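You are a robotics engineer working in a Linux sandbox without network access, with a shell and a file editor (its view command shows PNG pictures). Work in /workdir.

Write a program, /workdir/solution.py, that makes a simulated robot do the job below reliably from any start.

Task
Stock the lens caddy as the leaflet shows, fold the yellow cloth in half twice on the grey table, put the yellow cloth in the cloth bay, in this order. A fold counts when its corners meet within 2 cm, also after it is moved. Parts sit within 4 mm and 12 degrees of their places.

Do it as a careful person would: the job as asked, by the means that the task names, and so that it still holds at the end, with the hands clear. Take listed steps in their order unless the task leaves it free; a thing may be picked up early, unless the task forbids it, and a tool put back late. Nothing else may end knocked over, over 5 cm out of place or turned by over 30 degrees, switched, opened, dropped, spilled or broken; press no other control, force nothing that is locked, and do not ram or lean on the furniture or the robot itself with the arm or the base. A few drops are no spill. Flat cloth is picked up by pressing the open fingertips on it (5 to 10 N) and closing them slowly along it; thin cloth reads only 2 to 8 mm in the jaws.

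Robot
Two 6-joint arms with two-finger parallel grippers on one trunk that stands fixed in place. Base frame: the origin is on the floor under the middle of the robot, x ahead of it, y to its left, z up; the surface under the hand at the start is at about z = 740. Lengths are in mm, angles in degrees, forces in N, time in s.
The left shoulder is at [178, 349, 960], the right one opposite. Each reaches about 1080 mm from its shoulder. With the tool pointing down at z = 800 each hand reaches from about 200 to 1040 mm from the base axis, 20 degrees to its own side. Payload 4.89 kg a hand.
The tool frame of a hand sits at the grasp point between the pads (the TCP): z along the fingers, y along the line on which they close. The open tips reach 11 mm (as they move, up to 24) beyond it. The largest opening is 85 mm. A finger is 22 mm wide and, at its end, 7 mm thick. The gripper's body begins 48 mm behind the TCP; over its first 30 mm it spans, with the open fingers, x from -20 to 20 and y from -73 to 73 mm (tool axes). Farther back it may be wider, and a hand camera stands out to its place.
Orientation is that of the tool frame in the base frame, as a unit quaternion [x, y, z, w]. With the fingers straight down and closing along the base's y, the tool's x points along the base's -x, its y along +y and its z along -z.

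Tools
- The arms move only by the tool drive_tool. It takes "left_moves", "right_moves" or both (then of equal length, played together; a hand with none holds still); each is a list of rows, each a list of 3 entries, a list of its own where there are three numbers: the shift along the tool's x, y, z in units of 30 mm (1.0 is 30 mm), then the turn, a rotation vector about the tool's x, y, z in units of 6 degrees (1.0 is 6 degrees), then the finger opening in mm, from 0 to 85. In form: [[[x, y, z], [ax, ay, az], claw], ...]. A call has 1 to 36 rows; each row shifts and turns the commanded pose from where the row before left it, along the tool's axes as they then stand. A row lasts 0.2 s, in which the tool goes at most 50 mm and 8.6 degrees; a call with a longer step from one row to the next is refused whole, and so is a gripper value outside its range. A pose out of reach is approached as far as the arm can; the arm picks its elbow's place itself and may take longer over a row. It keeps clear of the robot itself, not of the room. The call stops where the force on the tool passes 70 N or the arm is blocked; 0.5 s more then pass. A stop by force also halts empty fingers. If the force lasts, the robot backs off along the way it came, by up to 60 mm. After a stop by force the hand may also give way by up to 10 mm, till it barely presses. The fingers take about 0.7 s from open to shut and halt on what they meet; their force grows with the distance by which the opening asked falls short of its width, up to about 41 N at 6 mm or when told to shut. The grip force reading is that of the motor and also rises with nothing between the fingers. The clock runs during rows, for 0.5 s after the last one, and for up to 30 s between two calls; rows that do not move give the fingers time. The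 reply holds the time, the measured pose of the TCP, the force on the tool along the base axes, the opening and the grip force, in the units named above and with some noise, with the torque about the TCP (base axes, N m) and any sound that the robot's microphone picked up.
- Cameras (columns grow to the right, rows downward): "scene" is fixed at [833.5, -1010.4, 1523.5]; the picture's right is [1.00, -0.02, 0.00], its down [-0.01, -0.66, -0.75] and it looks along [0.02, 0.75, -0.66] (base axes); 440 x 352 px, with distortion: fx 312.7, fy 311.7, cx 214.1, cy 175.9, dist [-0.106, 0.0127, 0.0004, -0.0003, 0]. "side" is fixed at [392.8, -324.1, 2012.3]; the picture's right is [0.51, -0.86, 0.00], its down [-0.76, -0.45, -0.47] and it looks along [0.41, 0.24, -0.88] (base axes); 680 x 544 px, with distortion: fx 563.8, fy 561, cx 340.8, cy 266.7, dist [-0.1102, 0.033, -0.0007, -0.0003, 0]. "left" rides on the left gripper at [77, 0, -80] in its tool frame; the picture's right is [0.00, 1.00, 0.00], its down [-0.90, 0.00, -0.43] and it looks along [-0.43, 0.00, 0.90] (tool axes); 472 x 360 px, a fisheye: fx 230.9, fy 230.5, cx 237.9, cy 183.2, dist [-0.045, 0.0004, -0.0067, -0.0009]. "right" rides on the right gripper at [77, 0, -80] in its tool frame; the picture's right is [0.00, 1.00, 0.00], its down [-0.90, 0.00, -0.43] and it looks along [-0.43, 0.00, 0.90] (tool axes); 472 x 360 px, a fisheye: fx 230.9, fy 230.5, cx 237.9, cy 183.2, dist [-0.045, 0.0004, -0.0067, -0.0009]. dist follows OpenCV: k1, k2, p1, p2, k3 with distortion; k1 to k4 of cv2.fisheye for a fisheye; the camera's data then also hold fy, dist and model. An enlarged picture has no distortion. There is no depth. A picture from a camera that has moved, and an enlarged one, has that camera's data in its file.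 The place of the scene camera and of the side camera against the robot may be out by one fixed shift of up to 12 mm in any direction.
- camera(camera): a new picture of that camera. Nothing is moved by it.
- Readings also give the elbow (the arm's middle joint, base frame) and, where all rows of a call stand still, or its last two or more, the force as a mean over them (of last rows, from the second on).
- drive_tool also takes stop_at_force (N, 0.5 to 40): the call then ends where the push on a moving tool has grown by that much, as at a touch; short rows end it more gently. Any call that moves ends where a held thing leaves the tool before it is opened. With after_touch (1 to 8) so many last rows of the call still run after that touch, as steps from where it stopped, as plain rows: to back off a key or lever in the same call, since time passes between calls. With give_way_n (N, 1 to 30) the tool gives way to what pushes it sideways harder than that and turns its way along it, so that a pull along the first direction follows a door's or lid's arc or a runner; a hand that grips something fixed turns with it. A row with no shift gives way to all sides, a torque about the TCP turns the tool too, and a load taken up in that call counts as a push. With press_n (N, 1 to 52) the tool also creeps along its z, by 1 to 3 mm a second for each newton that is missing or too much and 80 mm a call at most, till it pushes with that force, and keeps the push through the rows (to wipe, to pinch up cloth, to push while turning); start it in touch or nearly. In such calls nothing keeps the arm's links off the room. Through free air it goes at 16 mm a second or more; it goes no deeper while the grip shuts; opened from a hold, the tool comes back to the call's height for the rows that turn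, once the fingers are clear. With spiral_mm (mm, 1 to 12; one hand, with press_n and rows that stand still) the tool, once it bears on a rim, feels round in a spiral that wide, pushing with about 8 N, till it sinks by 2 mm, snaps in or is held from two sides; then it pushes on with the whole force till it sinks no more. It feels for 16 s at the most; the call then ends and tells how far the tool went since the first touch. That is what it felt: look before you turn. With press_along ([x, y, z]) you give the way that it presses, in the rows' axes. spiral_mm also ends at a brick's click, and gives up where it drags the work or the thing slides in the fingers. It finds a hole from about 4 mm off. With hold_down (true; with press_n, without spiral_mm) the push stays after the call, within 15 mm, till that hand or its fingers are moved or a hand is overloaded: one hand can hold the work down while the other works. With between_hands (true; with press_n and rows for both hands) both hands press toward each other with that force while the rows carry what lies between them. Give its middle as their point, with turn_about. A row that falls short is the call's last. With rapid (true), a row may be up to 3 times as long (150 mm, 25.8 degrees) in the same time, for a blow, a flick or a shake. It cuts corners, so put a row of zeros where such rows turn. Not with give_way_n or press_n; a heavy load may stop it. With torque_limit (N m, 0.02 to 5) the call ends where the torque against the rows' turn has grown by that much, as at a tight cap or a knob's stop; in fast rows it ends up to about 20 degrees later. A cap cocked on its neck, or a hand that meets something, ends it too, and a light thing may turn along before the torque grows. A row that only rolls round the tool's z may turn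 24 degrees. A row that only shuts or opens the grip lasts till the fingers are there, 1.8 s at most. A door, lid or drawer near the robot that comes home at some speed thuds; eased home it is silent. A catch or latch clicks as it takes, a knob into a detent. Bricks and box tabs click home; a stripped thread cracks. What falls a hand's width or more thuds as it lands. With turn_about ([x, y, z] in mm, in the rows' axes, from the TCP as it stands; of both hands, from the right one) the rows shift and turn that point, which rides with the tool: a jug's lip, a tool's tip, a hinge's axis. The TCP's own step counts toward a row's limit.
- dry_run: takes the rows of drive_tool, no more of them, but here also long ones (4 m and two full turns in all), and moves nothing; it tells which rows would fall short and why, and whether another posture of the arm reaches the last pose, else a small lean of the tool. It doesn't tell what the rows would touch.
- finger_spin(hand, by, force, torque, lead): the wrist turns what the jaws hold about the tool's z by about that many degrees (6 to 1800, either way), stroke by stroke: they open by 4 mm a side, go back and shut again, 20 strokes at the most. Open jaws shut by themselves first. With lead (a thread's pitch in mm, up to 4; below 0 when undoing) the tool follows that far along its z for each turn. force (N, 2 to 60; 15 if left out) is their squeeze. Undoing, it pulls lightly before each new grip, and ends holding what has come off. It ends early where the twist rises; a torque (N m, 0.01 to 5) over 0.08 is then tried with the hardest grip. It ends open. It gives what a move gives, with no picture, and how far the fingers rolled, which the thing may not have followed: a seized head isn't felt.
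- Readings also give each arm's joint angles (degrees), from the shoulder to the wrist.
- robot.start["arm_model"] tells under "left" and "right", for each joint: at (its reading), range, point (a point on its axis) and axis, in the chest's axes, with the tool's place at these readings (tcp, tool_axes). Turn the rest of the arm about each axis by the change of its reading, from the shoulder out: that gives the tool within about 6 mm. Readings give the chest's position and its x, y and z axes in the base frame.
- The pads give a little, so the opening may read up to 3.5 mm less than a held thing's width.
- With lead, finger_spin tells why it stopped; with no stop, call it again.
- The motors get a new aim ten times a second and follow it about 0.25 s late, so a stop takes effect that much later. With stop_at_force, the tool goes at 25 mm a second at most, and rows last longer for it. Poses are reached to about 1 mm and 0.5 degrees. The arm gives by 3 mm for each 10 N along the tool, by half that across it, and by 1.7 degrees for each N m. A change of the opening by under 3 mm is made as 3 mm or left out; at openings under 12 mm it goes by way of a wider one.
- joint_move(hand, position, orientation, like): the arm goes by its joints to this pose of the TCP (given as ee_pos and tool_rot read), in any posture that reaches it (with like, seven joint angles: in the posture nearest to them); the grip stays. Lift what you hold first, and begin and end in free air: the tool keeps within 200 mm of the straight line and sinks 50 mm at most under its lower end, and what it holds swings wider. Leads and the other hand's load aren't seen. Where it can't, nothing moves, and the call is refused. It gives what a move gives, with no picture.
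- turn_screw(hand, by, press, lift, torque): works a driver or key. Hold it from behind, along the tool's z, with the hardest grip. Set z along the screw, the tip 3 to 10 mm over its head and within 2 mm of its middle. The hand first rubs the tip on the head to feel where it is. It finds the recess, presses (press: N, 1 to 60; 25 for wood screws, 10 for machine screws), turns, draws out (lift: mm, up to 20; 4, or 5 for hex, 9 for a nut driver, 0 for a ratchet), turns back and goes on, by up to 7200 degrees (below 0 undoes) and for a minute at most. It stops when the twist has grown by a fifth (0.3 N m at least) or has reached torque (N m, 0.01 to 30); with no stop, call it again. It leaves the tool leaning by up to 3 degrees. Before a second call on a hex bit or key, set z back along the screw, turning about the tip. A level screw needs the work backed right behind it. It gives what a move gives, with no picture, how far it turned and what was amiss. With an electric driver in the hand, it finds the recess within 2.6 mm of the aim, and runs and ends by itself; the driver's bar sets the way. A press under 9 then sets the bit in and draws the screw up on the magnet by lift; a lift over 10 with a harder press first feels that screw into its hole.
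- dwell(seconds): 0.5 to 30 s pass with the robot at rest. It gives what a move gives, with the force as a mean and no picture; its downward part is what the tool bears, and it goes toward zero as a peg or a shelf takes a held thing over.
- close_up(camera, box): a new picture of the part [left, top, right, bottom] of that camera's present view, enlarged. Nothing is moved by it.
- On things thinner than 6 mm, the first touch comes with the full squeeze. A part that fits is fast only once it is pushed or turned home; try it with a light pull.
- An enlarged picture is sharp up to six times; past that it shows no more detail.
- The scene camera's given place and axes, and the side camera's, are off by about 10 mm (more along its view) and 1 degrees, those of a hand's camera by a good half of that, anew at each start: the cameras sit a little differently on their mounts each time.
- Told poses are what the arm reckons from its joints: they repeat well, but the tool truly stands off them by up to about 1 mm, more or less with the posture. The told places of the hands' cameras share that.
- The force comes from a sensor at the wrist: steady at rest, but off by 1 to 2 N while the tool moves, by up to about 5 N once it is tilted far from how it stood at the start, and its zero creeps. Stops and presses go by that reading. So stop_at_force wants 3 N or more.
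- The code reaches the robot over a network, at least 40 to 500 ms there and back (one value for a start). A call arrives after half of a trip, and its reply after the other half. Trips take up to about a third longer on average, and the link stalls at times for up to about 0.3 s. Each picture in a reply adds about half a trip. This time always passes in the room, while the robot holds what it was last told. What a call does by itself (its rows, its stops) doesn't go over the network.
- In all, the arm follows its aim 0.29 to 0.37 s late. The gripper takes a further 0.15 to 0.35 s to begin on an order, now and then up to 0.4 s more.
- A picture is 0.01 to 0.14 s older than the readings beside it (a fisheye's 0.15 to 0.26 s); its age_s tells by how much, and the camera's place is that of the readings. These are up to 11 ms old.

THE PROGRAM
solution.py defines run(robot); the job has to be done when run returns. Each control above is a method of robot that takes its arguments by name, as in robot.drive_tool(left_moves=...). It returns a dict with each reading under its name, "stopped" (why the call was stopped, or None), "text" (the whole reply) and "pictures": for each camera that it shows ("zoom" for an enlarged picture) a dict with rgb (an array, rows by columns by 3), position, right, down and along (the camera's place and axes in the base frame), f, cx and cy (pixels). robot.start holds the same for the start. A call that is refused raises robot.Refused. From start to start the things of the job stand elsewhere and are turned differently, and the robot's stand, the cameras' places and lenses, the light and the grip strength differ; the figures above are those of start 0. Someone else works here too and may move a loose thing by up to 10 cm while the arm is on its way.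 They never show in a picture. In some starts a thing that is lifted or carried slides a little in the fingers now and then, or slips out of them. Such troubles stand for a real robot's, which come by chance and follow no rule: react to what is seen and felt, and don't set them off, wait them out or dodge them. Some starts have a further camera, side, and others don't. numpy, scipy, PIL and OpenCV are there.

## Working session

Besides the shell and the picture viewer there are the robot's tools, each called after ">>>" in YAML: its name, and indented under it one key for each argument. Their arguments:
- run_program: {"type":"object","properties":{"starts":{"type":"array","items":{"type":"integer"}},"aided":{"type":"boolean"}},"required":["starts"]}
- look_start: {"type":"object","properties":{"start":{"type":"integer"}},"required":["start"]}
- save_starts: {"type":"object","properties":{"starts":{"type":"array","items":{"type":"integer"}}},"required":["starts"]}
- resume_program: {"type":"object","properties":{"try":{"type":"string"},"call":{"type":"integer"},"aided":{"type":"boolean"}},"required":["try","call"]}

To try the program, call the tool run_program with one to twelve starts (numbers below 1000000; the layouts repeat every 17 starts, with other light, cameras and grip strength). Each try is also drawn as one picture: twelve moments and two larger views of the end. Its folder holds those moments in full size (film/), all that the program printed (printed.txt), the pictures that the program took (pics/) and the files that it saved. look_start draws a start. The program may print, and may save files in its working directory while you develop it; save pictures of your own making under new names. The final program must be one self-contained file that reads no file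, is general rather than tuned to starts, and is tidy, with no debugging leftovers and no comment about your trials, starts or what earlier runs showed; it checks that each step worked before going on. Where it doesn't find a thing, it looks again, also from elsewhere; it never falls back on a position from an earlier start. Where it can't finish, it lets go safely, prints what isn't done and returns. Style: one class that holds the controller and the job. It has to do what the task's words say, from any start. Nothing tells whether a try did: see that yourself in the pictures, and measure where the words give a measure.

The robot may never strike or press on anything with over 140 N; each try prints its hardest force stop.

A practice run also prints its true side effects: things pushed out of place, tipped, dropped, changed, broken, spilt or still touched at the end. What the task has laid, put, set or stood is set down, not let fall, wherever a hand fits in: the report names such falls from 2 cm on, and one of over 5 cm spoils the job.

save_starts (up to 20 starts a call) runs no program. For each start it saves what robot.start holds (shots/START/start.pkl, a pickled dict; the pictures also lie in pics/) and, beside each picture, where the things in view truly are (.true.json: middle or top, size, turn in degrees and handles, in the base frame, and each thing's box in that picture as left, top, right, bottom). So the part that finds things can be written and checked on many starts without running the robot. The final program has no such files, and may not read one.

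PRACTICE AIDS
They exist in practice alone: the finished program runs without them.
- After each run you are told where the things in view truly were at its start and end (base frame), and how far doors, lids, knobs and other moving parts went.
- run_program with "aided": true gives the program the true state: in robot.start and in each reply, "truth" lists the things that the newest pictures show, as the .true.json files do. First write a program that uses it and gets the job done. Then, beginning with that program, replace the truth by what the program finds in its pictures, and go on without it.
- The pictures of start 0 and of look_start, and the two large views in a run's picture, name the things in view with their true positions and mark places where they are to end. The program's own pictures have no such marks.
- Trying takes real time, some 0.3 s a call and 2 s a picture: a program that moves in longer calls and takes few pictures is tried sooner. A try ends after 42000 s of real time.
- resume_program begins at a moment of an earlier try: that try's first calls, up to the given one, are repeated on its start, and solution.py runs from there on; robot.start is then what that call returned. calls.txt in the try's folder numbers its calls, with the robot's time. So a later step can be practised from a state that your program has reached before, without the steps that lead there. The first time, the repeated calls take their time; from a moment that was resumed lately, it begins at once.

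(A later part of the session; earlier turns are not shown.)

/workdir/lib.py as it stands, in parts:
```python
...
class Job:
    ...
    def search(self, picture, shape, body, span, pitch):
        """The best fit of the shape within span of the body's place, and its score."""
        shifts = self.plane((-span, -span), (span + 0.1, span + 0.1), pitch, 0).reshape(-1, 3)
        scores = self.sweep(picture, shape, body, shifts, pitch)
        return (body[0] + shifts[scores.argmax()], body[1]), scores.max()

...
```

>>> run_program:
  starts: [84,85,86,87,88,89,90,91,92,93,94,95]
  aided: true

```text
start 84: the program ran to its end; ended at 1795 s after 800 calls; force stops 0; side effects: none; picture: runs/048_start84/film.png
truly, at the start (base frame, mm): lens caddy middle [754.0, 225.0, 754.0], turned -79.0 degrees; spare lens middle [754.0, 0.0, 761.0], turned -90.0 degrees; air blower middle [630.0, 28.0, 789.0], turned 76.0 degrees; wipes tin middle [539.0, 305.0, 768.0], turned 178.0 degrees; lens fluid bottle middle [583.0, 388.0, 780.0], turned -85.0 degrees; swab tube middle [848.0, 399.0, 778.0], turned 71.0 degrees; lens brush middle [676.0, 447.0, 778.0], turned 105.0 degrees; inspection torch middle [772.0, 377.0, 777.0], turned 88.0 degrees; yellow cloth middle [655.0, -180.0, 756.0], its own corners [[628.0, -82.0, 741.0], [621.0, -166.0, 741.0], [731.0, -279.0, 741.0], [585.0, -177.0, 741.0]], 29% lying open; grey table top [749.0, -105.0, 740.0], turned -90.0 degrees; cloth bay top [822.0, 239.0, 744.0], turned -79.0 degrees
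truly, at the end (base frame, mm): lens caddy middle [754.0, 225.0, 754.0], turned -79.0 degrees; spare lens middle [691.0, 269.0, 765.0], turned -132.0 degrees; air blower middle [704.0, 205.0, 793.0], turned 62.0 degrees; wipes tin middle [713.0, 152.0, 772.0], turned 113.0 degrees; lens fluid bottle middle [620.0, 264.0, 784.0], turned -180.0 degrees; swab tube middle [630.0, 216.0, 782.0], turned 15.0 degrees; lens brush middle [639.0, 174.0, 782.0], turned 179.0 degrees; inspection torch middle [646.0, 134.0, 781.0], turned -1.0 degrees; yellow cloth middle [609.0, -69.0, 742.0], its own corners [[486.0, -124.0, 734.0], [728.0, -133.0, 742.0], [729.0, -115.0, 742.0], [485.0, -125.0, 735.0]], 50% lying open; grey table top [749.0, -105.0, 740.0], turned -90.0 degrees; cloth bay top [822.0, 239.0, 744.0], turned -79.0 degrees

start 85: the program ran to its end; ended at 1030 s after 508 calls; force stops 0; side effects: none; picture: runs/048_start85/film.png
truly, at the start (base frame, mm): lens caddy middle [888.0, 132.0, 754.0], turned -106.0 degrees; spare lens middle [679.0, 311.0, 761.0], turned 109.0 degrees; air blower middle [642.0, 235.0, 789.0], turned 8.0 degrees; wipes tin middle [851.0, 449.0, 768.0], turned 130.0 degrees; lens fluid bottle middle [952.0, 482.0, 780.0], turned 16.0 degrees; swab tube middle [1010.0, 310.0, 778.0], turned 74.0 degrees; lens brush middle [784.0, 340.0, 778.0], turned 14.0 degrees; inspection torch middle [857.0, 318.0, 777.0], turned 77.0 degrees; yellow cloth middle [820.0, -127.0, 756.0], its own corners [[799.0, -12.0, 742.0], [812.0, -98.0, 741.0], [911.0, -201.0, 741.0], [759.0, -139.0, 741.0]], 26% lying open; grey table top [849.0, -55.0, 740.0], turned -90.0 degrees; cloth bay top [955.0, 113.0, 744.0],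 turned -106.0 degrees; leaflet middle [990.0, -433.0, 873.0], turned -91.0 degrees
truly, at the end (base frame, mm): lens caddy middle [888.0, 132.0, 754.0], turned -106.0 degrees; spare lens middle [850.0, 199.0, 765.0], turned 158.0 degrees; air blower middle [832.0, 136.0, 793.0], turned -48.0 degrees; wipes tin middle [819.0, 85.0, 772.0], turned 43.0 degrees; lens fluid bottle middle [786.0, 227.0, 784.0], turned 30.0 degrees; swab tube middle [772.0, 179.0, 782.0], turned 114.0 degrees; lens brush middle [761.0, 139.0, 782.0], turned 68.0 degrees; inspection torch middle [751.0, 99.0, 781.0], turned -10.0 degrees; yellow cloth middle [955.0, 112.0, 748.0], its own corners [[881.0, 69.0, 749.0], [882.0, 68.0, 747.0], [880.0, 74.0, 750.0], [881.0, 70.0, 750.0]], 26% lying open; grey table top [849.0, -55.0, 740.0], turned -90.0 degrees; cloth bay top [955.0, 113.0, 744.0], turned -106.0 degrees

start 86: the program ran to its end; ended at 1099 s after 482 calls; force stops 0; side effects: none; picture: runs/048_start86/film.png
truly, at the start (base frame, mm): lens caddy middle [747.0, 116.0, 754.0], turned -105.0 degrees; spare lens middle [621.0, 337.0, 761.0], turned -152.0 degrees; air blower middle [508.0, 125.0, 789.0], turned -51.0 degrees; wipes tin middle [744.0, 332.0, 768.0], turned -39.0 degrees; lens fluid bottle middle [516.0, 258.0, 780.0], turned 106.0 degrees; swab tube middle [533.0, 204.0, 778.0], turned -127.0 degrees; lens brush middle [687.0, 279.0, 778.0], turned 57.0 degrees; inspection torch middle [868.0, 274.0, 777.0], turned -145.0 degrees; yellow cloth middle [609.0, -264.0, 754.0], its own corners [[617.0, -139.0, 742.0], [644.0, -228.0, 741.0], [659.0, -372.0, 741.0], [596.0, -252.0, 778.0]], 21% lying open; grey table top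 [699.0, -155.0, 740.0], turned -90.0 degrees; cloth bay top [813.0, 98.0, 744.0], turned -105.0 degrees; leaflet middle [843.0, -525.0, 873.0], turned -90.0 degrees
truly, at the end (base frame, mm): lens caddy middle [747.0, 116.0, 754.0], turned -105.0 degrees; spare lens middle [708.0, 182.0, 765.0], turned -106.0 degrees; air blower middle [691.0, 120.0, 793.0], turned -66.0 degrees; wipes tin middle [678.0, 68.0, 772.0], turned -121.0 degrees; lens fluid bottle middle [642.0, 209.0, 784.0], turned -147.0 degrees; swab tube middle [630.0, 161.0, 782.0], turned -179.0 degrees; lens brush middle [619.0, 121.0, 782.0], turned 112.0 degrees; inspection torch middle [610.0, 81.0, 781.0], turned -104.0 degrees; yellow cloth middle [812.0, 100.0, 747.0], its own corners [[739.0, 51.0, 746.0], [739.0, 57.0, 745.0], [737.0, 59.0, 750.0], [744.0, 55.0, 748.0]], 27% lying open; grey table top [699.0, -155.0, 740.0], turned -90.0 degrees; cloth bay top [813.0, 98.0, 744.0], turned -105.0 degrees

start 87: the program ran to its end; ended at 1596 s after 655 calls; force stops 0; side effects: none; picture: runs/048_start87/film.png
truly, at the start (base frame, mm): lens caddy middle [814.0, 152.0, 754.0], turned -91.0 degrees; spare lens middle [566.0, 1.0, 761.0], turned -147.0 degrees; air blower middle [735.0, -4.0, 789.0], turned 119.0 degrees; wipes tin middle [647.0, 382.0, 768.0], turned -11.0 degrees; lens fluid bottle middle [581.0, 194.0, 780.0], turned -120.0 degrees; swab tube middle [595.0, 300.0, 778.0], turned -64.0 degrees; lens brush middle [785.0, 368.0, 778.0], turned -169.0 degrees; inspection torch middle [861.0, 303.0, 777.0], turned -105.0 degrees; yellow cloth middle [665.0, -258.0, 756.0], its own corners [[654.0, -147.0, 743.0], [656.0, -233.0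, 741.0], [717.0, -368.0, 743.0], [676.0, -225.0, 764.0]], 25% lying open; grey table top [749.0, -155.0, 740.0], turned -90.0 degrees; cloth bay top [883.0, 151.0, 744.0], turned -91.0 degrees; leaflet middle [893.0, -525.0, 873.0], turned -90.0 degrees
truly, at the end (base frame, mm): lens caddy middle [814.0, 152.0, 754.0], turned -91.0 degrees; spare lens middle [761.0, 209.0, 765.0], turned 170.0 degrees; air blower middle [759.0, 144.0, 793.0], turned 90.0 degrees; wipes tin middle [759.0, 89.0, 772.0], turned -77.0 degrees; lens fluid bottle middle [691.0, 219.0, 784.0], turned 164.0 degrees; swab tube middle [691.0, 169.0, 782.0], turned -116.0 degrees; lens brush middle [689.0, 127.0, 782.0], turned 109.0 degrees; inspection torch middle [688.0, 88.0, 781.0], turned -173.0 degrees; yellow cloth middle [606.0, -97.0, 743.0], its own corners [[561.0, 33.0, 745.0], [534.0, -207.0, 753.0], [534.0, -216.0, 747.0], [566.0, 33.0, 741.0]], 49% lying open; grey table top [749.0, -155.0, 740.0], turned -90.0 degrees; cloth bay top [883.0, 151.0, 744.0], turned -91.0 degrees

start 88: the program ran to its end; ended at 1234 s after 549 calls; force stops 0; side effects: none; picture: runs/048_start88/film.png
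truly, at the start (base frame, mm): lens caddy middle [835.0, 209.0, 754.0], turned 176.0 degrees; spare lens middle [625.0, 73.0, 761.0], turned -116.0 degrees; air blower middle [813.0, 422.0, 789.0], turned 110.0 degrees; wipes tin middle [602.0, 405.0, 768.0], turned 57.0 degrees; lens fluid bottle middle [791.0, 492.0, 780.0], turned 76.0 degrees; swab tube middle [879.0, 474.0, 778.0], turned 68.0 degrees; lens brush middle [743.0, 431.0, 778.0], turned 92.0 degrees; inspection torch middle [681.0, 417.0, 777.0], turned 58.0 degrees; yellow cloth middle [739.0, -146.0, 756.0], its own corners [[701.0, -50.0, 741.0], [745.0, -137.0, 741.0], [813.0, -233.0, 741.0], [791.0, -96.0, 741.0]], 30% lying open; grey table top [799.0, -55.0, 740.0], turned -90.0 degrees; cloth bay top [830.0, 140.0, 744.0], turned 176.0 degrees
truly, at the end (base frame, mm): lens caddy middle [835.0, 209.0, 754.0], turned 176.0 degrees; spare lens middle [894.0, 259.0, 765.0], turned -99.0 degrees; air blower middle [828.0, 263.0, 793.0], turned 128.0 degrees; wipes tin middle [774.0, 267.0, 772.0], turned 42.0 degrees; lens fluid bottle middle [907.0, 328.0, 784.0], turned 50.0 degrees; swab tube middle [857.0, 331.0, 782.0], turned 59.0 degrees; lens brush middle [815.0, 335.0, 782.0], turned 63.0 degrees; inspection torch middle [775.0, 337.0, 781.0], turned 50.0 degrees; yellow cloth middle [834.0, 144.0, 748.0], its own corners [[771.0, 200.0, 746.0], [774.0, 207.0, 745.0], [776.0, 205.0, 757.0], [775.0, 206.0, 746.0]], 25% lying open; grey table top [799.0, -55.0, 740.0], turned -90.0 degrees; cloth bay top [830.0, 140.0, 744.0], turned 176.0 degrees

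start 89: the program ran to its end; ended at 895 s after 495 calls; force stops 0; side effects: none; picture: runs/048_start89/film.png
truly, at the start (base frame, mm): lens caddy middle [705.0, 203.0, 754.0], turned -89.0 degrees; spare lens middle [494.0, 17.0, 761.0], turned -1.0 degrees; air blower middle [477.0, 405.0, 789.0], turned 8.0 degrees; wipes tin middle [457.0, 327.0, 768.0], turned 104.0 degrees; lens fluid bottle middle [596.0, -21.0, 780.0], turned 26.0 degrees; swab tube middle [589.0, 65.0, 778.0], turned 51.0 degrees; lens brush middle [448.0, 172.0, 778.0], turned -138.0 degrees; inspection torch middle [513.0, 321.0, 777.0], turned -152.0 degrees; yellow cloth middle [551.0, -170.0, 754.0], its own corners [[542.0, -52.0, 743.0], [558.0, -146.0, 741.0], [599.0, -256.0, 741.0], [588.0, -156.0, 741.0]], 30% lying open; grey table top [649.0, -105.0, 740.0], turned -90.0 degrees; cloth bay top [774.0, 203.0, 744.0], turned -89.0 degrees
truly, at the end (base frame, mm): lens caddy middle [704.0, 204.0, 754.0], turned -89.0 degrees; spare lens middle [649.0, 259.0, 765.0], turned -34.0 degrees; air blower middle [651.0, 193.0, 793.0], turned -57.0 degrees; wipes tin middle [650.0, 139.0, 772.0], turned 35.0 degrees; lens fluid bottle middle [579.0, 265.0, 784.0], turned 142.0 degrees; swab tube middle [580.0, 217.0, 782.0], turned 15.0 degrees; lens brush middle [580.0, 175.0, 782.0], turned -45.0 degrees; inspection torch middle [581.0, 135.0, 781.0], turned 139.0 degrees; yellow cloth middle [778.0, 205.0, 747.0], its own corners [[835.0, 145.0, 745.0], [832.0, 141.0, 747.0], [833.0, 141.0, 748.0], [833.0, 143.0, 752.0]], 26% lying open; grey table top [649.0, -105.0, 740.0], turned -90.0 degrees; cloth bay top [773.0, 204.0, 744.0], turned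 -89.0 degrees; leaflet middle [793.0, -475.0, 873.0], turned -90.0 degrees

start 90: the program ran to its end; ended at 1408 s after 686 calls; force stops 0; side effects: none; picture: runs/048_start90/film.png
truly, at the start (base frame, mm): lens caddy middle [845.0, 165.0, 754.0], turned -86.0 degrees; spare lens middle [634.0, -50.0, 761.0], turned 116.0 degrees; air blower middle [633.0, 120.0, 789.0], turned -175.0 degrees; wipes tin middle [638.0, 196.0, 768.0], turned -128.0 degrees; lens fluid bottle middle [604.0, 287.0, 780.0], turned 99.0 degrees; swab tube middle [777.0, 333.0, 778.0], turned -30.0 degrees; lens brush middle [624.0, 51.0, 778.0], turned 107.0 degrees; inspection torch middle [713.0, -22.0, 777.0], turned 21.0 degrees; yellow cloth middle [735.0, -210.0, 754.0], its own corners [[701.0, -98.0, 742.0], [749.0, -162.0, 741.0], [813.0, -267.0, 741.0], [758.0, -213.0, 749.0]], 24% lying open; grey table top [799.0, -155.0, 740.0], turned -90.0 degrees; cloth bay top [914.0, 170.0, 744.0], turned -86.0 degrees
truly, at the end (base frame, mm): lens caddy middle [845.0, 166.0, 754.0], turned -86.0 degrees; spare lens middle [786.0, 218.0, 765.0], turned 80.0 degrees; air blower middle [791.0, 151.0, 793.0], turned -169.0 degrees; wipes tin middle [795.0, 99.0, 772.0], turned -174.0 degrees; lens fluid bottle middle [716.0, 221.0, 784.0], turned 14.0 degrees; swab tube middle [721.0, 173.0, 782.0], turned 11.0 degrees; lens brush middle [723.0, 131.0, 782.0], turned 25.0 degrees; inspection torch middle [725.0, 90.0, 781.0], turned -21.0 degrees; yellow cloth middle [920.0, 157.0, 747.0], its own corners [[975.0, 219.0, 756.0], [974.0, 225.0, 745.0], [974.0, 227.0, 745.0], [973.0, 219.0, 752.0]], 26% lying open; grey table top [799.0,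 -155.0, 740.0], turned -90.0 degrees; cloth bay top [914.0, 170.0, 744.0], turned -86.0 degrees

start 91: the program ran to its end; ended at 1080 s after 558 calls; force stops 0; side effects: none; picture: runs/048_start91/film.png
truly, at the start (base frame, mm): lens caddy middle [796.0, 157.0, 754.0], turned -172.0 degrees; spare lens middle [637.0, 132.0, 761.0], turned -7.0 degrees; air blower middle [623.0, 394.0, 789.0], turned 94.0 degrees; wipes tin middle [688.0, 397.0, 768.0], turned -44.0 degrees; lens fluid bottle middle [644.0, -67.0, 780.0], turned -44.0 degrees; swab tube middle [584.0, 309.0, 778.0], turned -124.0 degrees; lens brush middle [648.0, 236.0, 778.0], turned -86.0 degrees; inspection torch middle [809.0, 433.0, 777.0], turned 118.0 degrees; yellow cloth middle [737.0, -190.0, 755.0], its own corners [[704.0, -82.0, 742.0], [724.0, -172.0, 741.0], [808.0, -261.0, 741.0], [763.0, -157.0, 741.0]], 26% lying open; grey table top [799.0, -105.0, 740.0], turned -90.0 degrees; cloth bay top [806.0, 89.0, 744.0], turned -172.0 degrees
truly, at the end (base frame, mm): lens caddy middle [796.0, 157.0, 754.0], turned -172.0 degrees; spare lens middle [843.0, 219.0, 765.0], turned 3.0 degrees; air blower middle [779.0, 209.0, 793.0], turned 77.0 degrees; wipes tin middle [725.0, 202.0, 772.0], turned -62.0 degrees; lens fluid bottle middle [842.0, 289.0, 784.0], turned -4.0 degrees; swab tube middle [793.0, 283.0, 782.0], turned -107.0 degrees; lens brush middle [752.0, 276.0, 782.0], turned -92.0 degrees; inspection torch middle [712.0, 270.0, 781.0], turned 105.0 degrees; yellow cloth middle [810.0, 91.0, 749.0], its own corners [[738.0, 135.0, 745.0], [732.0, 125.0, 745.0], [741.0, 141.0, 751.0], [743.0, 139.0, 752.0]], 26% lying open;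 grey table top [799.0, -105.0, 740.0], turned -90.0 degrees; cloth bay top [806.0, 89.0, 744.0], turned -172.0 degrees

start 92: the program ran to its end; ended at 979 s after 496 calls; force stops 0; side effects: none; picture: runs/048_start92/film.png
truly, at the start (base frame, mm): lens caddy middle [692.0, 111.0, 754.0], turned -92.0 degrees; spare lens middle [551.0, -91.0, 761.0], turned 45.0 degrees; air blower middle [458.0, 265.0, 789.0], turned -65.0 degrees; wipes tin middle [638.0, 314.0, 768.0], turned 55.0 degrees; lens fluid bottle middle [461.0, 137.0, 780.0], turned -122.0 degrees; swab tube middle [527.0, 275.0, 778.0], turned -165.0 degrees; lens brush middle [764.0, 288.0, 778.0], turned -108.0 degrees; inspection torch middle [660.0, -79.0, 777.0], turned -178.0 degrees; yellow cloth middle [564.0, -240.0, 756.0], its own corners [[543.0, -126.0, 741.0], [549.0, -217.0, 741.0], [615.0, -322.0, 741.0], [656.0, -252.0, 741.0]], 29% lying open; grey table top [649.0, -205.0, 740.0], turned -90.0 degrees; cloth bay top [761.0, 109.0, 744.0], turned -92.0 degrees; leaflet middle [793.0, -575.0, 873.0], turned -90.0 degrees
truly, at the end (base frame, mm): lens caddy middle [692.0, 111.0, 754.0], turned -92.0 degrees; spare lens middle [639.0, 168.0, 765.0], turned 8.0 degrees; air blower middle [638.0, 102.0, 793.0], turned -110.0 degrees; wipes tin middle [636.0, 48.0, 772.0], turned -19.0 degrees; lens fluid bottle middle [569.0, 179.0, 784.0], turned 166.0 degrees; swab tube middle [567.0, 129.0, 782.0], turned 140.0 degrees; lens brush middle [568.0, 87.0, 782.0], turned 141.0 degrees; inspection torch middle [566.0, 46.0, 781.0], turned 147.0 degrees; yellow cloth middle [757.0, 106.0, 748.0], its own corners [[701.0, 44.0, 745.0], [700.0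, 44.0, 752.0], [697.0, 44.0, 745.0], [706.0, 42.0, 747.0]], 26% lying open; grey table top [649.0, -205.0, 740.0], turned -90.0 degrees; cloth bay top [761.0, 109.0, 744.0], turned -92.0 degrees; leaflet middle [793.0, -575.0, 873.0], turned -90.0 degrees

start 93: the program ran to its end; ended at 1291 s after 631 calls; force stops 0; side effects: none; picture: runs/048_start93/film.png
truly, at the start (base frame, mm): lens caddy middle [745.0, 207.0, 754.0], turned -112.0 degrees; spare lens middle [653.0, 470.0, 761.0], turned 120.0 degrees; air blower middle [487.0, 166.0, 789.0], turned -125.0 degrees; wipes tin middle [543.0, 401.0, 768.0], turned 8.0 degrees; lens fluid bottle middle [776.0, 454.0, 780.0], turned 22.0 degrees; swab tube middle [502.0, 342.0, 778.0], turned 29.0 degrees; lens brush middle [866.0, 415.0, 778.0], turned -115.0 degrees; inspection torch middle [492.0, 289.0, 777.0], turned 46.0 degrees; yellow cloth middle [603.0, -133.0, 758.0], its own corners [[613.0, -10.0, 742.0], [615.0, -103.0, 741.0], [648.0, -240.0, 741.0], [520.0, -163.0, 741.0]], 25% lying open; grey table top [699.0, -55.0, 740.0], turned -90.0 degrees; cloth bay top [809.0, 180.0, 744.0], turned -112.0 degrees
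truly, at the end (base frame, mm): lens caddy middle [745.0, 207.0, 754.0], turned -112.0 degrees; spare lens middle [716.0, 278.0, 765.0], turned 151.0 degrees; air blower middle [692.0, 219.0, 793.0], turned -86.0 degrees; wipes tin middle [671.0, 169.0, 772.0], turned 33.0 degrees; lens fluid bottle middle [654.0, 313.0, 784.0], turned 64.0 degrees; swab tube middle [636.0, 268.0, 782.0], turned -68.0 degrees; lens brush middle [620.0, 230.0, 782.0], turned -70.0 degrees; inspection torch middle [605.0, 191.0, 781.0], turned 90.0 degrees; yellow cloth middle [816.0, 182.0, 748.0], its own corners [[846.0, 100.0, 751.0], [850.0, 110.0, 750.0], [848.0, 105.0, 747.0], [852.0, 107.0, 748.0]], 26% lying open; grey table top [699.0, -55.0, 740.0], turned -90.0 degrees; cloth bay top [809.0, 180.0, 744.0], turned -112.0 degrees

start 94: the program ran to its end; ended at 1231 s after 601 calls; force stops 0; side effects: none; picture: runs/048_start94/film.png
truly, at the start (base frame, mm): lens caddy middle [741.0, 44.0, 754.0], turned -82.0 degrees; spare lens middle [555.0, -159.0, 761.0], turned -163.0 degrees; air blower middle [729.0, 277.0, 789.0], turned -51.0 degrees; wipes tin middle [707.0, 208.0, 768.0], turned 20.0 degrees; lens fluid bottle middle [884.0, 200.0, 780.0], turned -97.0 degrees; swab tube middle [534.0, 224.0, 778.0], turned 165.0 degrees; lens brush middle [479.0, 200.0, 778.0], turned -29.0 degrees; inspection torch middle [832.0, 239.0, 777.0], turned 28.0 degrees; yellow cloth middle [624.0, -297.0, 754.0], its own corners [[562.0, -198.0, 743.0], [619.0, -264.0, 741.0], [724.0, -345.0, 741.0], [615.0, -261.0, 762.0]], 25% lying open; grey table top [699.0, -205.0, 740.0], turned -90.0 degrees; cloth bay top [809.0, 54.0, 744.0],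 turned -82.0 degrees
truly, at the end (base frame, mm): lens caddy middle [740.0, 44.0, 754.0], turned -82.0 degrees; spare lens middle [680.0, 91.0, 765.0], turned 179.0 degrees; air blower middle [687.0, 28.0, 793.0], turned -91.0 degrees; wipes tin middle [695.0, -26.0, 772.0], turned -18.0 degrees; lens fluid bottle middle [608.0, 91.0, 784.0], turned -40.0 degrees; swab tube middle [616.0, 43.0, 782.0], turned 127.0 degrees; lens brush middle [620.0, 1.0, 782.0], turned 61.0 degrees; inspection torch middle [627.0, -39.0, 781.0], turned -27.0 degrees; yellow cloth middle [804.0, 48.0, 747.0], its own corners [[738.0, 104.0, 748.0], [738.0, 102.0, 749.0], [739.0, 98.0, 745.0], [738.0, 102.0, 747.0]], 26% lying open; grey table top [699.0, -205.0, 740.0], turned -90.0 degrees; cloth bay top [808.0, 54.0, 744.0], turned -82.0 degrees

start 95: the program ran to its end; ended at 1144 s after 510 calls; force stops 0; side effects: none; picture: runs/048_start95/film.png
truly, at the start (base frame, mm): lens caddy middle [810.0, 168.0, 754.0], turned -91.0 degrees; spare lens middle [570.0, -39.0, 761.0], turned -64.0 degrees; air blower middle [569.0, 117.0, 789.0], turned 112.0 degrees; wipes tin middle [643.0, 316.0, 768.0], turned -83.0 degrees; lens fluid bottle middle [573.0, 295.0, 780.0], turned -93.0 degrees; swab tube middle [794.0, 305.0, 778.0], turned -14.0 degrees; lens brush middle [850.0, 316.0, 778.0], turned -38.0 degrees; inspection torch middle [705.0, 337.0, 777.0], turned 134.0 degrees; yellow cloth middle [666.0, -228.0, 755.0], its own corners [[668.0, -102.0, 741.0], [694.0, -197.0, 741.0], [715.0, -318.0, 741.0], [608.0, -253.0, 767.0]], 23% lying open; grey table top [749.0, -155.0, 740.0], turned -90.0 degrees; cloth bay top [879.0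, 166.0, 744.0], turned -91.0 degrees; leaflet middle [893.0, -525.0, 873.0], turned -90.0 degrees
truly, at the end (base frame, mm): lens caddy middle [810.0, 168.0, 754.0], turned -91.0 degrees; spare lens middle [757.0, 224.0, 765.0], turned -99.0 degrees; air blower middle [755.0, 159.0, 793.0], turned 80.0 degrees; wipes tin middle [754.0, 106.0, 772.0], turned -150.0 degrees; lens fluid bottle middle [687.0, 234.0, 784.0], turned -8.0 degrees; swab tube middle [686.0, 185.0, 782.0], turned -75.0 degrees; lens brush middle [684.0, 143.0, 782.0], turned 34.0 degrees; inspection torch middle [684.0, 103.0, 781.0], turned 64.0 degrees; yellow cloth middle [876.0, 172.0, 748.0], its own corners [[818.0, 107.0, 752.0], [815.0, 111.0, 746.0], [818.0, 110.0, 746.0], [813.0, 125.0, 745.0]], 25% lying open; grey table top [749.0, -155.0, 740.0], turned -90.0 degrees; cloth bay top [879.0, 166.0, 744.0], turned -91.0 degrees
```

```bash
cd /workdir; for s in 84 85 86 87 88 89 90 91 92 93 94 95; do echo "== $s"; grep -E 'STOCKED|STEP|GIVE|DONE|CRASH|UNFIN|CADDY MOVED|END|LOST|TIPPING|nudge|fallen plan' runs/048_start$s/log.txt | awk '{r=$1; $1="";$3=""; if ($4=="STEP") printf "%s(%s) ", $5, $7; else print "\n" r substr($0,1,130)}' | grep -v '^$'; echo; done
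```

```text
== 84
1283 427.5  TIPPING inspection torch 4.54 [675.3,319.1,798.1,11.4,-38.0,0.0]
1430 473.6  fallen plan inspection torch -15.00 0.00 [717.3,338.3,766.5,13.5,-50.0,0.0] 39.00
1431 473.6  nudge inspection torch 18.63 [636.1,318.8,768.3,103.5,0.0,0.0] [695.4,333.1,768.3,103.5,0.0,0.0]
1604 537.8  fallen plan inspection torch -25.00 0.00 [757.6,348.2,766.4,12.5,0.0,0.0] 39.00
1605 537.8  nudge inspection torch 20.52 [686.3,332.5,768.3,102.5,0.0,0.0] [745.9,345.6,768.3,102.5,0.0,0.0]
1790 603.6  fallen plan inspection torch -25.00 0.00 [809.3,359.0,766.4,11.7,0.0,0.0] 39.00
1790 603.6  nudge inspection torch 19.84 [851.4,367.7,768.3,-78.3,0.0,0.0] [791.7,355.3,768.3,-78.3,0.0,0.0]
2017 669.8  fallen plan inspection torch -25.00 0.00 [757.7,348.3,766.4,11.3,0.0,0.0] 39.00
2017 669.8  nudge inspection torch 20.97 [799.9,356.7,768.3,-78.7,0.0,0.0] [740.1,344.8,768.3,-78.7,0.0,0.0]
2240 737.6  fallen plan inspection torch -15.00 0.00 [716.0,340.5,766.3,10.9,-50.0,0.0] 39.00
2240 737.6  nudge inspection torch 21.15 [633.9,324.7,768.3,100.9,0.0,0.0] [693.8,336.2,768.3,100.9,0.0,0.0]
2467 806.7  fallen plan inspection torch -25.00 0.00 [757.0,347.5,766.4,10.1,0.0,0.0] 39.00
2467 806.7  nudge inspection torch 24.15 [799.4,355.1,768.3,-79.9,0.0,0.0] [739.3,344.4,768.3,-79.9,0.0,0.0]
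2679 871.4  fallen plan inspection torch -15.00 0.00 [715.2,340.6,766.3,9.4,-50.0,0.0] 39.00
2680 871.4  nudge inspection torch 20.81 [632.7,327.0,768.3,99.4,0.0,0.0] [692.9,336.9,768.3,99.4,0.0,0.0]
2905 943.1  fallen plan inspection torch -25.00 0.00 [756.4,346.0,766.4,8.2,0.0,0.0] 39.00
2906 943.1  nudge inspection torch 26.47 [799.0,352.1,768.3,-81.8,0.0,0.0] [738.6,343.4,768.3,-81.8,0.0,0.0]
3107 1010.5  fallen plan inspection torch -15.00 0.00 [714.4,340.5,766.4,7.1,-50.0,0.0] 39.00
3108 1010.5  nudge inspection torch 16.71 [631.4,330.2,768.3,97.1,0.0,0.0] [691.9,337.7,768.3,97.1,0.0,0.0]
3327 1081.2  fallen plan inspection torch -25.00 0.00 [755.3,344.3,766.4,6.1,0.0,0.0] 39.00
3327 1081.2  nudge inspection torch 27.58 [798.1,348.9,768.3,-83.9,0.0,0.0] [737.5,342.4,768.3,-83.9,0.0,0.0]
3437 1121.0  fallen plan inspection torch -25.00 0.00 [755.3,344.3,766.4,6.1,0.0,0.0] 39.00
3437 1121.0  nudge inspection torch 28.78 [798.1,348.9,768.3,-83.9,0.0,0.0] [737.5,342.4,768.3,-83.9,0.0,0.0]
3621 1176.2  fallen plan inspection torch -15.00 0.00 [713.3,339.4,766.4,5.4,-50.0,0.0] 39.00
3622 1176.2  nudge inspection torch 16.50 [745.5,342.5,768.3,-84.6,0.0,0.0] [684.8,336.7,768.3,-84.6,0.0,0.0]
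3825 1245.0  fallen plan inspection torch -11.20 3.80 [650.4,334.0,766.4,4.0,0.0,0.0] 29.00
4111 1342.7  fallen plan inspection torch 6.00 12.00 [649.4,419.8,766.6,13.0,-50.0,0.0] 39.00
4444 1452.8  STOCKED 7 1452.80
shake_out(0.31) shake_out(0.41) shake_out(0.88) offer(0.97) fold(0.93) offer(0.52) 
7526 1791.5  UNFINISHED the cloth could not be folded neatly
7538 1795.2  END ['the cloth is not folded twice', 'the cloth is not in its bay']

== 85
1507 494.8  STOCKED 7 494.80
shake_out(0.27) shake_out(0.44) shake_out(0.72) offer(0.70) fold(0.67) offer(0.51) fold(0.51) offer(0.26) stow(0.26) 
6255 1019.3  DONE
6255 1019.3  PAIRS DONE ab 2 cd 4 | ad 1 bc 7 | ac 5 bd 3
6288 1030.2  END []

== 86
1731 569.6  STOCKED 7 569.60
shake_out(0.20) shake_out(0.62) offer(0.98) fold(0.98) offer(0.52) fold(0.52) offer(0.27) stow(0.27) 
5916 1085.8  DONE
5916 1085.8  PAIRS DONE ab 6 cd 8 | ad 6 bc 5 | ac 9 bd 6
5950 1099.1  END []

== 87
899 268.4  LOST wipes tin 25.90 [647.2,382.0,901.4,9.5,0.2,-0.2]
1329 413.7  fallen plan wipes tin 3.63 8.60 [711.5,420.0,767.3,25.9,-40.0,0.0] 53.00
2249 675.2  TIPPING lens brush 12.73 [763.2,266.4,786.4,-1.2,38.0,0.0]
2527 749.0  fallen plan lens brush -14.97 0.00 [761.5,270.2,768.0,-2.2,40.0,0.0] 40.00
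2528 749.0  nudge lens brush 20.98 [826.3,267.7,768.3,-92.2,0.0,0.0] [765.4,270.0,768.3,-92.2,0.0,0.0]
2865 847.0  fallen plan lens brush -14.99 0.00 [708.3,274.6,768.0,-3.4,40.0,0.0] 40.00
2866 847.0  nudge lens brush 25.39 [773.1,270.7,768.3,-93.4,0.0,0.0] [712.2,274.4,768.3,-93.4,0.0,0.0]
3122 929.3  fallen plan lens brush -1.68 4.34 [647.5,279.9,767.8,-4.4,40.0,0.0] 30.00
3827 1127.8  STOCKED 7 1127.80
shake_out(0.25) shake_out(0.45) shake_out(0.42) shake_out(0.69) shake_out(0.58) offer(0.79) fold(0.84) 
7910 1585.4  UNFINISHED the cloth could not be folded neatly
7940 1595.5  END ['the cloth is not folded twice', 'the cloth is not in its bay']

== 88
1577 507.3  STOCKED 7 507.30
shake_out(0.30) shake_out(0.49) shake_out(0.65) draw_in(0.73) offer(0.73) fold(0.70) draw_in(0.70) offer(0.74) fold(0.77) offer(0.51) fold(0.51) offer(0.27) stow(0.27) 
7358 1220.7  DONE
7358 1220.7  PAIRS DONE ab 7 cd 11 | ad 7 bc 12 | ac 13 bd 1
7401 1233.7  END []

== 89
490 152.4  CADDY MOVED [-1.0,1.0,0.0] 0.00 [649.3,259.0,790.5] 51.4 [0.3,-0.8,-1.8] [434.0,-479.2,1082.1] 85.1 [-0.3,-0.7,0.4]
1351 419.9  STOCKED 7 419.90
shake_out(0.31) shake_out(0.43) offer(0.83) draw_in(0.76) offer(0.84) fold(0.86) offer(0.51) fold(0.52) offer(0.26) stow(0.26) 
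5281 886.1  DONE
5281 886.1  PAIRS DONE ab 5 cd 4 | ad 7 bc 1 | ac 5 bd 5
5318 895.0  END []

== 90
485 150.5  CADDY MOVED [0.0,1.0,0.0] 0.00 [786.6,217.2,792.2] 51.1 [0.2,0.4,-1.5] [429.1,-479.3,1080.4] 85.1 [0.4,0.6,-0.3]
992 315.3  TIPPING swab tube 4.54 [669.2,157.3,803.0,-85.7,38.0,0.0]
1144 365.4  fallen plan swab tube -14.96 0.00 [670.4,166.2,767.8,93.6,-40.0,0.0] 48.00
1144 365.4  nudge swab tube -0.68 [668.5,195.6,768.3,3.6,0.0,0.0] [672.4,134.7,768.3,3.6,0.0,0.0]
1312 424.3  fallen plan swab tube -14.97 0.00 [671.4,113.1,767.7,92.6,-40.0,0.0] 48.00
1312 424.3  nudge swab tube 7.84 [670.1,142.5,768.3,2.6,0.0,0.0] [672.9,81.6,768.3,2.6,0.0,0.0]
1486 484.4  fallen plan swab tube -14.96 0.00 [672.2,59.8,767.6,91.5,-40.0,0.0] 48.00
1487 484.4  nudge swab tube 18.85 [671.5,89.2,768.3,1.5,0.0,0.0] [673.1,28.2,768.3,1.5,0.0,0.0]
1654 545.3  fallen plan swab tube -11.08 5.92 [672.2,8.6,767.6,90.2,-10.0,0.0] 48.00
1894 628.0  fallen plan swab tube 5.05 12.00 [848.1,16.6,768.8,-97.1,30.0,0.0] 48.00
2700 846.0  STOCKED 7 846.00
shake_out(0.24) shake_out(0.52) offer(0.95) fold(0.91) 
4506 1072.9  GIVE UP 1.50 1.50
draw_in(1.00) offer(0.99) fold(0.98) offer(0.52) fold(0.51) offer(0.26) stow(0.27) 
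7601 1403.8  UNFINISHED the cloth could not be folded neatly
7612 1408.0  END ['the cloth is not in its bay']

== 91
1412 459.5  STOCKED 7 459.50
shake_out(0.27) shake_out(0.42) draw_in(0.70) offer(0.72) fold(0.71) 
3475 703.2  GIVE UP 1.60 1.90
offer(0.82) fold(0.82) offer(0.49) fold(0.49) offer(0.27) stow(0.27) 
6251 1032.8  DONE
6251 1032.8  PAIRS DONE ab 11 cd 3 | ad 9 bc 19 | ac 9 bd 19
6414 1080.3  END []

== 92
1576 450.6  STOCKED 7 450.60
shake_out(0.29) shake_out(0.29) offer(0.80) shake_out(0.78) offer(0.98) fold(0.95) offer(0.52) fold(0.52) offer(0.27) stow(0.27) 
5886 958.5  DONE
5886 958.5  PAIRS DONE ab 7 cd 9 | ad 5 bc 7 | ac 4 bd 8
5945 979.2  END []

== 93
816 274.8  TIPPING lens fluid bottle 12.02 [742.1,338.3,787.2,157.6,-38.0,0.0]
1002 335.3  fallen plan lens fluid bottle -14.99 0.00 [722.5,349.1,767.1,155.4,-40.0,0.0] 54.00
1002 335.3  nudge lens fluid bottle 21.49 [782.8,321.5,768.3,-114.6,0.0,0.0] [727.4,346.9,768.3,-114.6,0.0,0.0]
1187 403.4  fallen plan lens fluid bottle -14.99 0.00 [673.1,371.6,767.1,155.5,-40.0,0.0] 54.00
1187 403.4  nudge lens fluid bottle 59.42 [622.1,374.6,768.3,95.5,0.0,0.0] [682.8,380.4,768.3,95.5,0.0,0.0]
1392 474.6  fallen plan lens fluid bottle 6.00 12.00 [710.2,378.7,765.7,121.6,-50.0,0.0] 54.00
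2317 746.9  STOCKED 7 746.90
shake_out(0.26) shake_out(0.27) shake_out(0.50) shake_out(0.51) offer(0.95) fold(0.96) offer(0.51) fold(0.51) offer(0.26) stow(0.26) 
7004 1281.5  DONE
7004 1281.5  PAIRS DONE ab 10 cd 4 | ad 9 bc 6 | ac 6 bd 4
7035 1290.8  END []

== 94
1330 389.6  CADDY MOVED [-1.0,0.0,0.0] 0.00 [620.2,-1.8,813.6] 18.5 [0.7,-1.4,6.0] [432.3,-480.7,1080.1] 85.1 [0.2,-0.2,0.2]
2073 624.3  STOCKED 7 624.30
shake_out(0.26) shake_out(0.54) shake_out(0.73) shake_out(0.89) offer(0.97) fold(0.93) offer(0.52) fold(0.52) offer(0.27) stow(0.27) 
7231 1220.5  DONE
7231 1220.5  PAIRS DONE ab 2 cd 4 | ad 2 bc 5 | ac 6 bd 2
7266 1230.9  END []

== 95
1540 520.3  STOCKED 7 520.30
shake_out(0.23) shake_out(0.64) offer(0.99) fold(0.98) offer(0.52) fold(0.51) 
4284 872.2  GIVE UP 2.50 2.00
offer(0.53) fold(0.53) offer(0.27) stow(0.27) 
6693 1131.7  DONE
6693 1131.7  PAIRS DONE ab 7 cd 15 | ad 19 bc 3 | ac 6 bd 14
6735 1144.2  END []
```

```bash
cd /workdir && for s in 91 95; do echo "== $s"; grep -E 'PAIRS|STEP|GIVE|misfit|free corners|clamped|tab ' runs/048_start$s/log.txt | cut -c14-210 | tail -42; done
```

```text
== 91
c421  free corners 0 blunt [1.8,10.8,4.1,-3.7] shifts [[-1.9,-0.2],[5.3,3.6]] err [[-0.8,0.4,1.0]] [[0.1,-0.9,26.0]]
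c422  PAIRS placed ab 26 cd 19 | ad 242 bc 248 | ac 248 bd 243
c423  PAIRS opened ab 26 cd 25 | ad 240 bc 249 | ac 248 bd 242
c424  PAIRS drawn ab 4 cd 1 | ad 249 bc 250 | ac 250 bd 249
c433  PAIRS folds 1 ab 4 cd 1 | ad 249 bc 250 | ac 250 bd 249
c433  misfit [126.0,264.9] 7.08 0.49 [0.0,0.0,13.3,17.5]
c433  STEP offer 8 0.49
c449  PAIRS folds 1 ab 4 cd 3 | ad 249 bc 250 | ac 250 bd 249
c449  misfit [125.7,263.5] 6.56 0.49 [0.0,0.0,13.1,18.0]
c449  STEP fold 9 0.49
c454  tab left 18.10 -3.12 -141.30 [534.8,-141.6] [531.5,-137.3,742.0] L 19.81
c455  tab right 16.74 6.12 -255.96 [535.6,-257.6] [536.8,-252.5,742.0] L 18.24
c458  PAIRS risen ab 4 cd 3 | ad 246 bc 246 | ac 245 bd 247
c459  PAIRS shut ab 4 cd 3 | ad 246 bc 246 | ac 245 bd 247
c459  clamped 1 left 1.90 32.10 [1.7, -3.5, 6.2] right 1.90 22.50 [2.4, -0.7, -2.4]
c460  PAIRS hang ab 12 cd 2 | ad 252 bc 255 | ac 251 bd 256
c461  PAIRS look ab 9 cd 2 | ad 205 bc 204 | ac 204 bd 204
c463  free corners 1 blunt [10.5,7.3,-7.1] shifts [[1.9,22.6],[-13.3,16.5]] err [[-1.3,1.7,1.0],[-5.3,-6.3,5.0]] [[11.4,114.5,5.0],[15.4,122.5,1.0]]
c464  PAIRS look ab 9 cd 3 | ad 75 bc 73 | ac 73 bd 74
c466  free corners 1 blunt [7.5,9.5,-3.1] shifts [[-1.7,1.3],[5.9,-1.8]] err [[-0.6,0.4,1.0],[-5.6,-7.6,4.0]] [[3.5,116.3,4.0],[37.5,117.3,70.0]]
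c467  PAIRS look ab 10 cd 2 | ad 30 bc 30 | ac 29 bd 30
c469  free corners 1 blunt [7.0,10.7,-8.0] shifts [[-1.9,0.2],[1.0,-1.2]] err [[-0.8,0.3,1.0],[10.2,-1.7,29.0]] [[0.5,116.5,4.0],[16.5,123.5,29.0]]
c470  PAIRS placed ab 9 cd 3 | ad 29 bc 30 | ac 29 bd 29
c471  PAIRS opened ab 9 cd 1 | ad 31 bc 32 | ac 31 bd 33
c472  PAIRS drawn ab 10 cd 2 | ad 9 bc 17 | ac 9 bd 16
c481  PAIRS folds 2 ab 10 cd 2 | ad 9 bc 17 | ac 9 bd 16
c481  misfit [132.3,133.5] 1.95 0.27 [0.8,4.9,12.8,14.5]
c481  STEP offer 10 0.27
c497  PAIRS folds 2 ab 13 cd 3 | ad 19 bc 19 | ac 18 bd 19
c497  misfit [131.3,132.0] 1.70 0.27 [0.0,0.0,0.0,0.0]
c497  STEP stow 11 0.27
c511  PAIRS risen ab 10 cd 2 | ad 8 bc 16 | ac 8 bd 15
c514  PAIRS shut ab 12 cd 3 | ad 8 bc 17 | ac 10 bd 14
c514  clamped 2 left 3.10 32.10 [2.2, -3.1, 7.4]
c515  PAIRS hang ab 10 cd 3 | ad 17 bc 21 | ac 19 bd 18
c516  PAIRS wall ab 9 cd 3 | ad 16 bc 20 | ac 17 bd 17
c519  PAIRS placed ab 12 cd 3 | ad 12 bc 16 | ac 13 bd 13
c520  PAIRS opened ab 14 cd 2 | ad 9 bc 17 | ac 9 bd 15
c523  PAIRS drawn ab 11 cd 3 | ad 9 bc 19 | ac 9 bd 19
c531  PAIRS folds 2 ab 11 cd 3 | ad 9 bc 19 | ac 9 bd 19
c531  misfit [129.7,136.2] 3.63 0.27 [0.0,5.4,13.6,17.0]
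c531  PAIRS DONE ab 11 cd 3 | ad 9 bc 19 | ac 9 bd 19
== 95
c392  free corners 1 blunt [14.5,10.7,-14.8] shifts [[-5.8,9.8],[-10.5,20.8]] err [[1.4,0.6,6.0],[8.4,9.6,1.0]] [[9.0,110.7,6.0],[16.0,119.7,1.0]]
c392  GIVE UP 2.50 2.00
c399  PAIRS opened ab 14 cd 8 | ad 239 bc 240 | ac 247 bd 232
c400  PAIRS drawn ab 14 cd 12 | ad 250 bc 254 | ac 262 bd 242
c409  PAIRS folds 1 ab 14 cd 12 | ad 250 bc 254 | ac 262 bd 242
c409  misfit [127.8,261.6] 1.30 0.53 [0.0,0.0,3.6,5.4]
c409  STEP offer 7 0.53
c425  PAIRS folds 1 ab 17 cd 12 | ad 250 bc 253 | ac 262 bd 241
c425  misfit [128.4,262.6] 2.20 0.53 [-0.4,1.1,4.8,6.1]
c425  STEP fold 8 0.53
c430  tab left 16.47 -8.03 -18.98 [480.4,-26.6] [481.3,-13.8,742.0] L 20.28
c431  tab right 17.06 -5.35 -140.66 [485.1,-139.1] [482.9,-147.8,742.0] L 19.58
c434  PAIRS risen ab 20 cd 12 | ad 245 bc 249 | ac 257 bd 237
c435  PAIRS shut ab 17 cd 13 | ad 244 bc 246 | ac 258 bd 233
c435  clamped 1 left 2.50 21.80 [1.8, -0.2, 5.0] right 2.00 21.40 [1.1, 1.2, 4.6]
c436  PAIRS hang ab 15 cd 20 | ad 254 bc 256 | ac 269 bd 241
c437  PAIRS look ab 15 cd 14 | ad 200 bc 202 | ac 209 bd 192
c439  free corners 1 blunt [8.8,4.2,-6.9] shifts [[2.1,14.9],[-5.0,19.3]] err [[-1.3,1.1,1.0],[12.7,5.1,1.0]] [[6.5,118.3,1.0],[20.5,122.3,1.0]]
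c440  PAIRS look ab 16 cd 14 | ad 78 bc 73 | ac 80 bd 68
c442  free corners 1 blunt [9.6,2.5,-5.7] shifts [[-2.0,0.3],[3.3,-1.6]] err [[-0.4,0.8,1.0],[13.6,4.8,1.0]] [[24.2,107.0,77.0],[2.2,120.0,1.0]]
c443  PAIRS look ab 17 cd 14 | ad 41 bc 28 | ac 38 bd 26
c445  free corners 1 blunt [9.4,1.0,-7.7] shifts [[-0.7,0.1],[1.3,-1.3]] err [[0.4,-0.4,1.0],[2.4,-10.4,38.0]] [[2.9,110.3,38.0],[0.9,120.3,1.0]]
c446  PAIRS placed ab 17 cd 14 | ad 41 bc 28 | ac 38 bd 26
c447  PAIRS opened ab 16 cd 14 | ad 41 bc 29 | ac 38 bd 27
c448  PAIRS drawn ab 11 cd 15 | ad 23 bc 3 | ac 8 bd 13
c457  PAIRS folds 2 ab 11 cd 15 | ad 23 bc 3 | ac 8 bd 13
c457  misfit [131.9,133.0] 2.73 0.27 [2.1,5.1,11.1,12.1]
c457  STEP offer 9 0.27
c473  PAIRS folds 2 ab 12 cd 15 | ad 23 bc 3 | ac 9 bd 12
c473  misfit [132.2,133.6] 2.94 0.27 [0.0,0.0,11.3,12.3]
c473  STEP stow 10 0.27
c483  PAIRS risen ab 11 cd 18 | ad 26 bc 4 | ac 8 bd 15
c486  PAIRS shut ab 16 cd 16 | ad 29 bc 4 | ac 17 bd 15
c486  clamped 2 left 3.20 21.80 [1.8, -0.3, 5.5]
c487  PAIRS hang ab 18 cd 15 | ad 33 bc 5 | ac 19 bd 16
c488  PAIRS wall ab 18 cd 15 | ad 30 bc 6 | ac 17 bd 14
c491  PAIRS placed ab 15 cd 19 | ad 32 bc 3 | ac 14 bd 18
c492  PAIRS opened ab 13 cd 18 | ad 32 bc 6 | ac 16 bd 19
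c495  PAIRS drawn ab 7 cd 15 | ad 19 bc 3 | ac 6 bd 14
c503  PAIRS folds 2 ab 7 cd 15 | ad 19 bc 3 | ac 6 bd 14
c503  misfit [130.8,132.5] 2.74 0.27 [1.3,4.2,9.8,10.8]
c503  PAIRS DONE ab 7 cd 15 | ad 19 bc 3 | ac 6 bd 14
```

```bash
cd /workdir && cat > t81.py <<'E'
import re,glob,sys
rows=[]
for f in sorted(glob.glob('runs/04[4-9]*/log.txt')+glob.glob('runs/05*/log.txt')):
    L=open(f).read().splitlines(); last=None
    for i,l in enumerate(L):
        m=re.search(r'PAIRS folds (\d) ab (\d+) cd (\d+) \| ad (\d+) bc (\d+) \| ac (\d+) bd (\d+)',l)
        if m: last=list(map(int,m.groups()))
        m=re.search(r'misfit \[([\d.]+),([\d.]+)\] ([-\d.]+) ([\d.]+) \[(.*)\]',l)
        if m and last and last[0]:
            d=sorted(last[1:]); err=d[1] if last[0]==1 else d[-1]
            nxt=[x for x in L[i+1:i+12] if 'STEP' in x or 'DONE' in x]
            rows.append((last[0],err,f[5:16],float(m[1]),float(m[2]),float(m[3]),m[5],nxt[0].split()[4] if nxt and 'STEP' in nxt[0] else 'DONE')); last=None
for k in (1,2):
    print('folds',k)
    for r in sorted(r for r in rows if r[0]==k and (r[-1] in (('fold','shake_out') if k==1 else ('DONE','shake_out')))): print(*r[1:])
E
python3 t81.py
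```

```text
folds 1
2 047_start74 129.8 259.4 4.78 -0.7,1.5,5.2,6.4 fold
4 047_start83 129.3 261.4 2.6 0.4,2.1,6.6,7.8 shake_out
4 048_start91 125.7 263.5 6.56 0.0,0.0,13.1,18.0 fold
5 046_start71 130.6 257.7 2.66 0.0,2.3,5.5,7.9 fold
5 047_start77 127.6 259.3 1.67 -0.3,1.1,4.6,5.6 shake_out
5 047_start78 128.6 262.2 3.98 0.0,0.0,6.3,8.5 fold
5 047_start83 128.0 261.0 1.69 -0.9,0.9,5.5,6.9 fold
5 047_start83 129.0 262.0 2.85 -0.0,1.8,6.1,7.6 fold
7 047_start72 127.5 257.0 4.17 1.2,4.2,8.2,9.8 fold
7 047_start77 127.0 259.0 1.56 -0.2,1.4,4.8,5.6 fold
7 047_start77 127.9 260.5 2.61 0.0,0.0,4.0,5.6 fold
7 048_start90 127.9 258.8 2.51 0.7,4.0,7.4,8.8 fold
8 046_start66 129.4 264.9 5.24 0.0,0.0,5.5,10.8 fold
8 047_start75 130.6 263.1 5.23 0.0,3.3,7.7,10.0 fold
8 047_start80 128.4 261.9 4.21 0.1,2.9,7.7,11.3 fold
8 048_start93 126.9 260.7 3.13 -0.7,2.1,7.4,9.3 fold
8 048_start94 129.1 259.8 3.01 -0.2,2.2,7.3,8.6 fold
8 048_start95 128.3 261.4 3.83 -0.3,1.8,8.5,10.5 fold
10 046_start62 129.6 258.5 4.74 0.2,3.4,7.3,9.8 fold
10 046_start65 130.9 259.5 4.41 -0.1,2.3,7.4,9.8 fold
10 047_start82 131.0 261.5 5.02 -0.1,1.9,5.9,8.6 fold
11 047_start79 130.9 260.7 5.78 0.0,2.9,7.8,10.2 fold
11 048_start86 130.3 258.4 3.85 -0.7,1.5,5.7,8.5 fold
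12 046_start63 129.6 264.4 5.54 -1.2,0.7,4.3,8.6 fold
12 048_start92 131.6 262.2 5.06 -1.5,1.6,6.9,8.4 fold
13 046_start64 131.1 264.4 5.68 -0.0,0.0,6.2,10.4 fold
13 046_start70 128.3 263.7 3.57 -0.2,2.2,7.1,8.8 fold
13 047_start81 129.0 259.9 4.1 0.2,3.7,9.8,12.3 fold
14 046_start60 129.7 258.5 2.82 0.2,2.9,6.6,9.4 fold
15 048_start88 128.6 258.3 3.54 0.0,2.6,8.5,10.9 fold
15 048_start89 127.8 261.6 2.9 -0.0,2.7,7.3,10.2 fold
17 048_start95 128.4 262.6 2.2 -0.4,1.1,4.8,6.1 fold
19 048_start85 127.7 257.1 3.28 -0.2,2.5,10.5,14.5 fold
folds 2
3 047_start74 128.1 131.1 1.08 1.5,4.1,12.2,14.1 DONE
6 048_start94 130.4 131.1 0.31 0.6,3.2,6.5,7.5 DONE
7 047_start82 129.5 130.0 0.74 1.1,3.5,7.5,9.1 DONE
7 048_start85 129.0 137.0 4.12 0.6,3.3,15.9,21.2 DONE
7 048_start89 129.7 131.5 1.44 2.5,4.9,8.4,10.0 DONE
9 047_start81 130.5 131.1 2.0 2.6,5.0,12.0,18.5 DONE
9 048_start86 131.1 133.5 1.41 1.9,4.2,8.5,10.0 DONE
9 048_start92 131.0 132.6 2.2 3.0,5.4,11.4,12.3 DONE
10 048_start93 130.6 131.9 3.48 2.9,5.9,11.5,13.9 DONE
11 047_start80 130.4 133.5 1.8 0.3,4.0,11.6,27.8 DONE
13 047_start79 130.4 131.7 1.65 1.4,3.8,9.0,10.1 DONE
13 048_start88 128.8 131.0 1.27 1.7,4.8,10.5,13.3 DONE
14 047_start72 127.8 130.8 1.49 2.1,5.4,10.6,12.5 DONE
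15 046_start63 102.4 129.0 1.3 1.8,9.9,27.3,37.5 shake_out
16 046_start64 131.3 131.4 1.8 4.1,6.7,12.6,13.9 DONE
16 046_start71 130.5 134.8 2.72 3.3,6.8,14.2,16.0 DONE
16 047_start78 132.3 133.4 3.69 1.7,3.8,10.8,11.6 DONE
17 046_start60 130.2 132.0 1.96 2.0,4.7,11.4,12.2 DONE
17 046_start65 132.3 134.5 2.88 2.0,4.3,9.5,11.1 DONE
19 048_start91 129.7 136.2 3.63 0.0,5.4,13.6,17.0 DONE
19 048_start95 130.8 132.5 2.74 1.3,4.2,9.8,10.8 DONE
174 046_start70 133.3 194.4 16.13 0.0,5.6,32.4,35.8 shake_out
```

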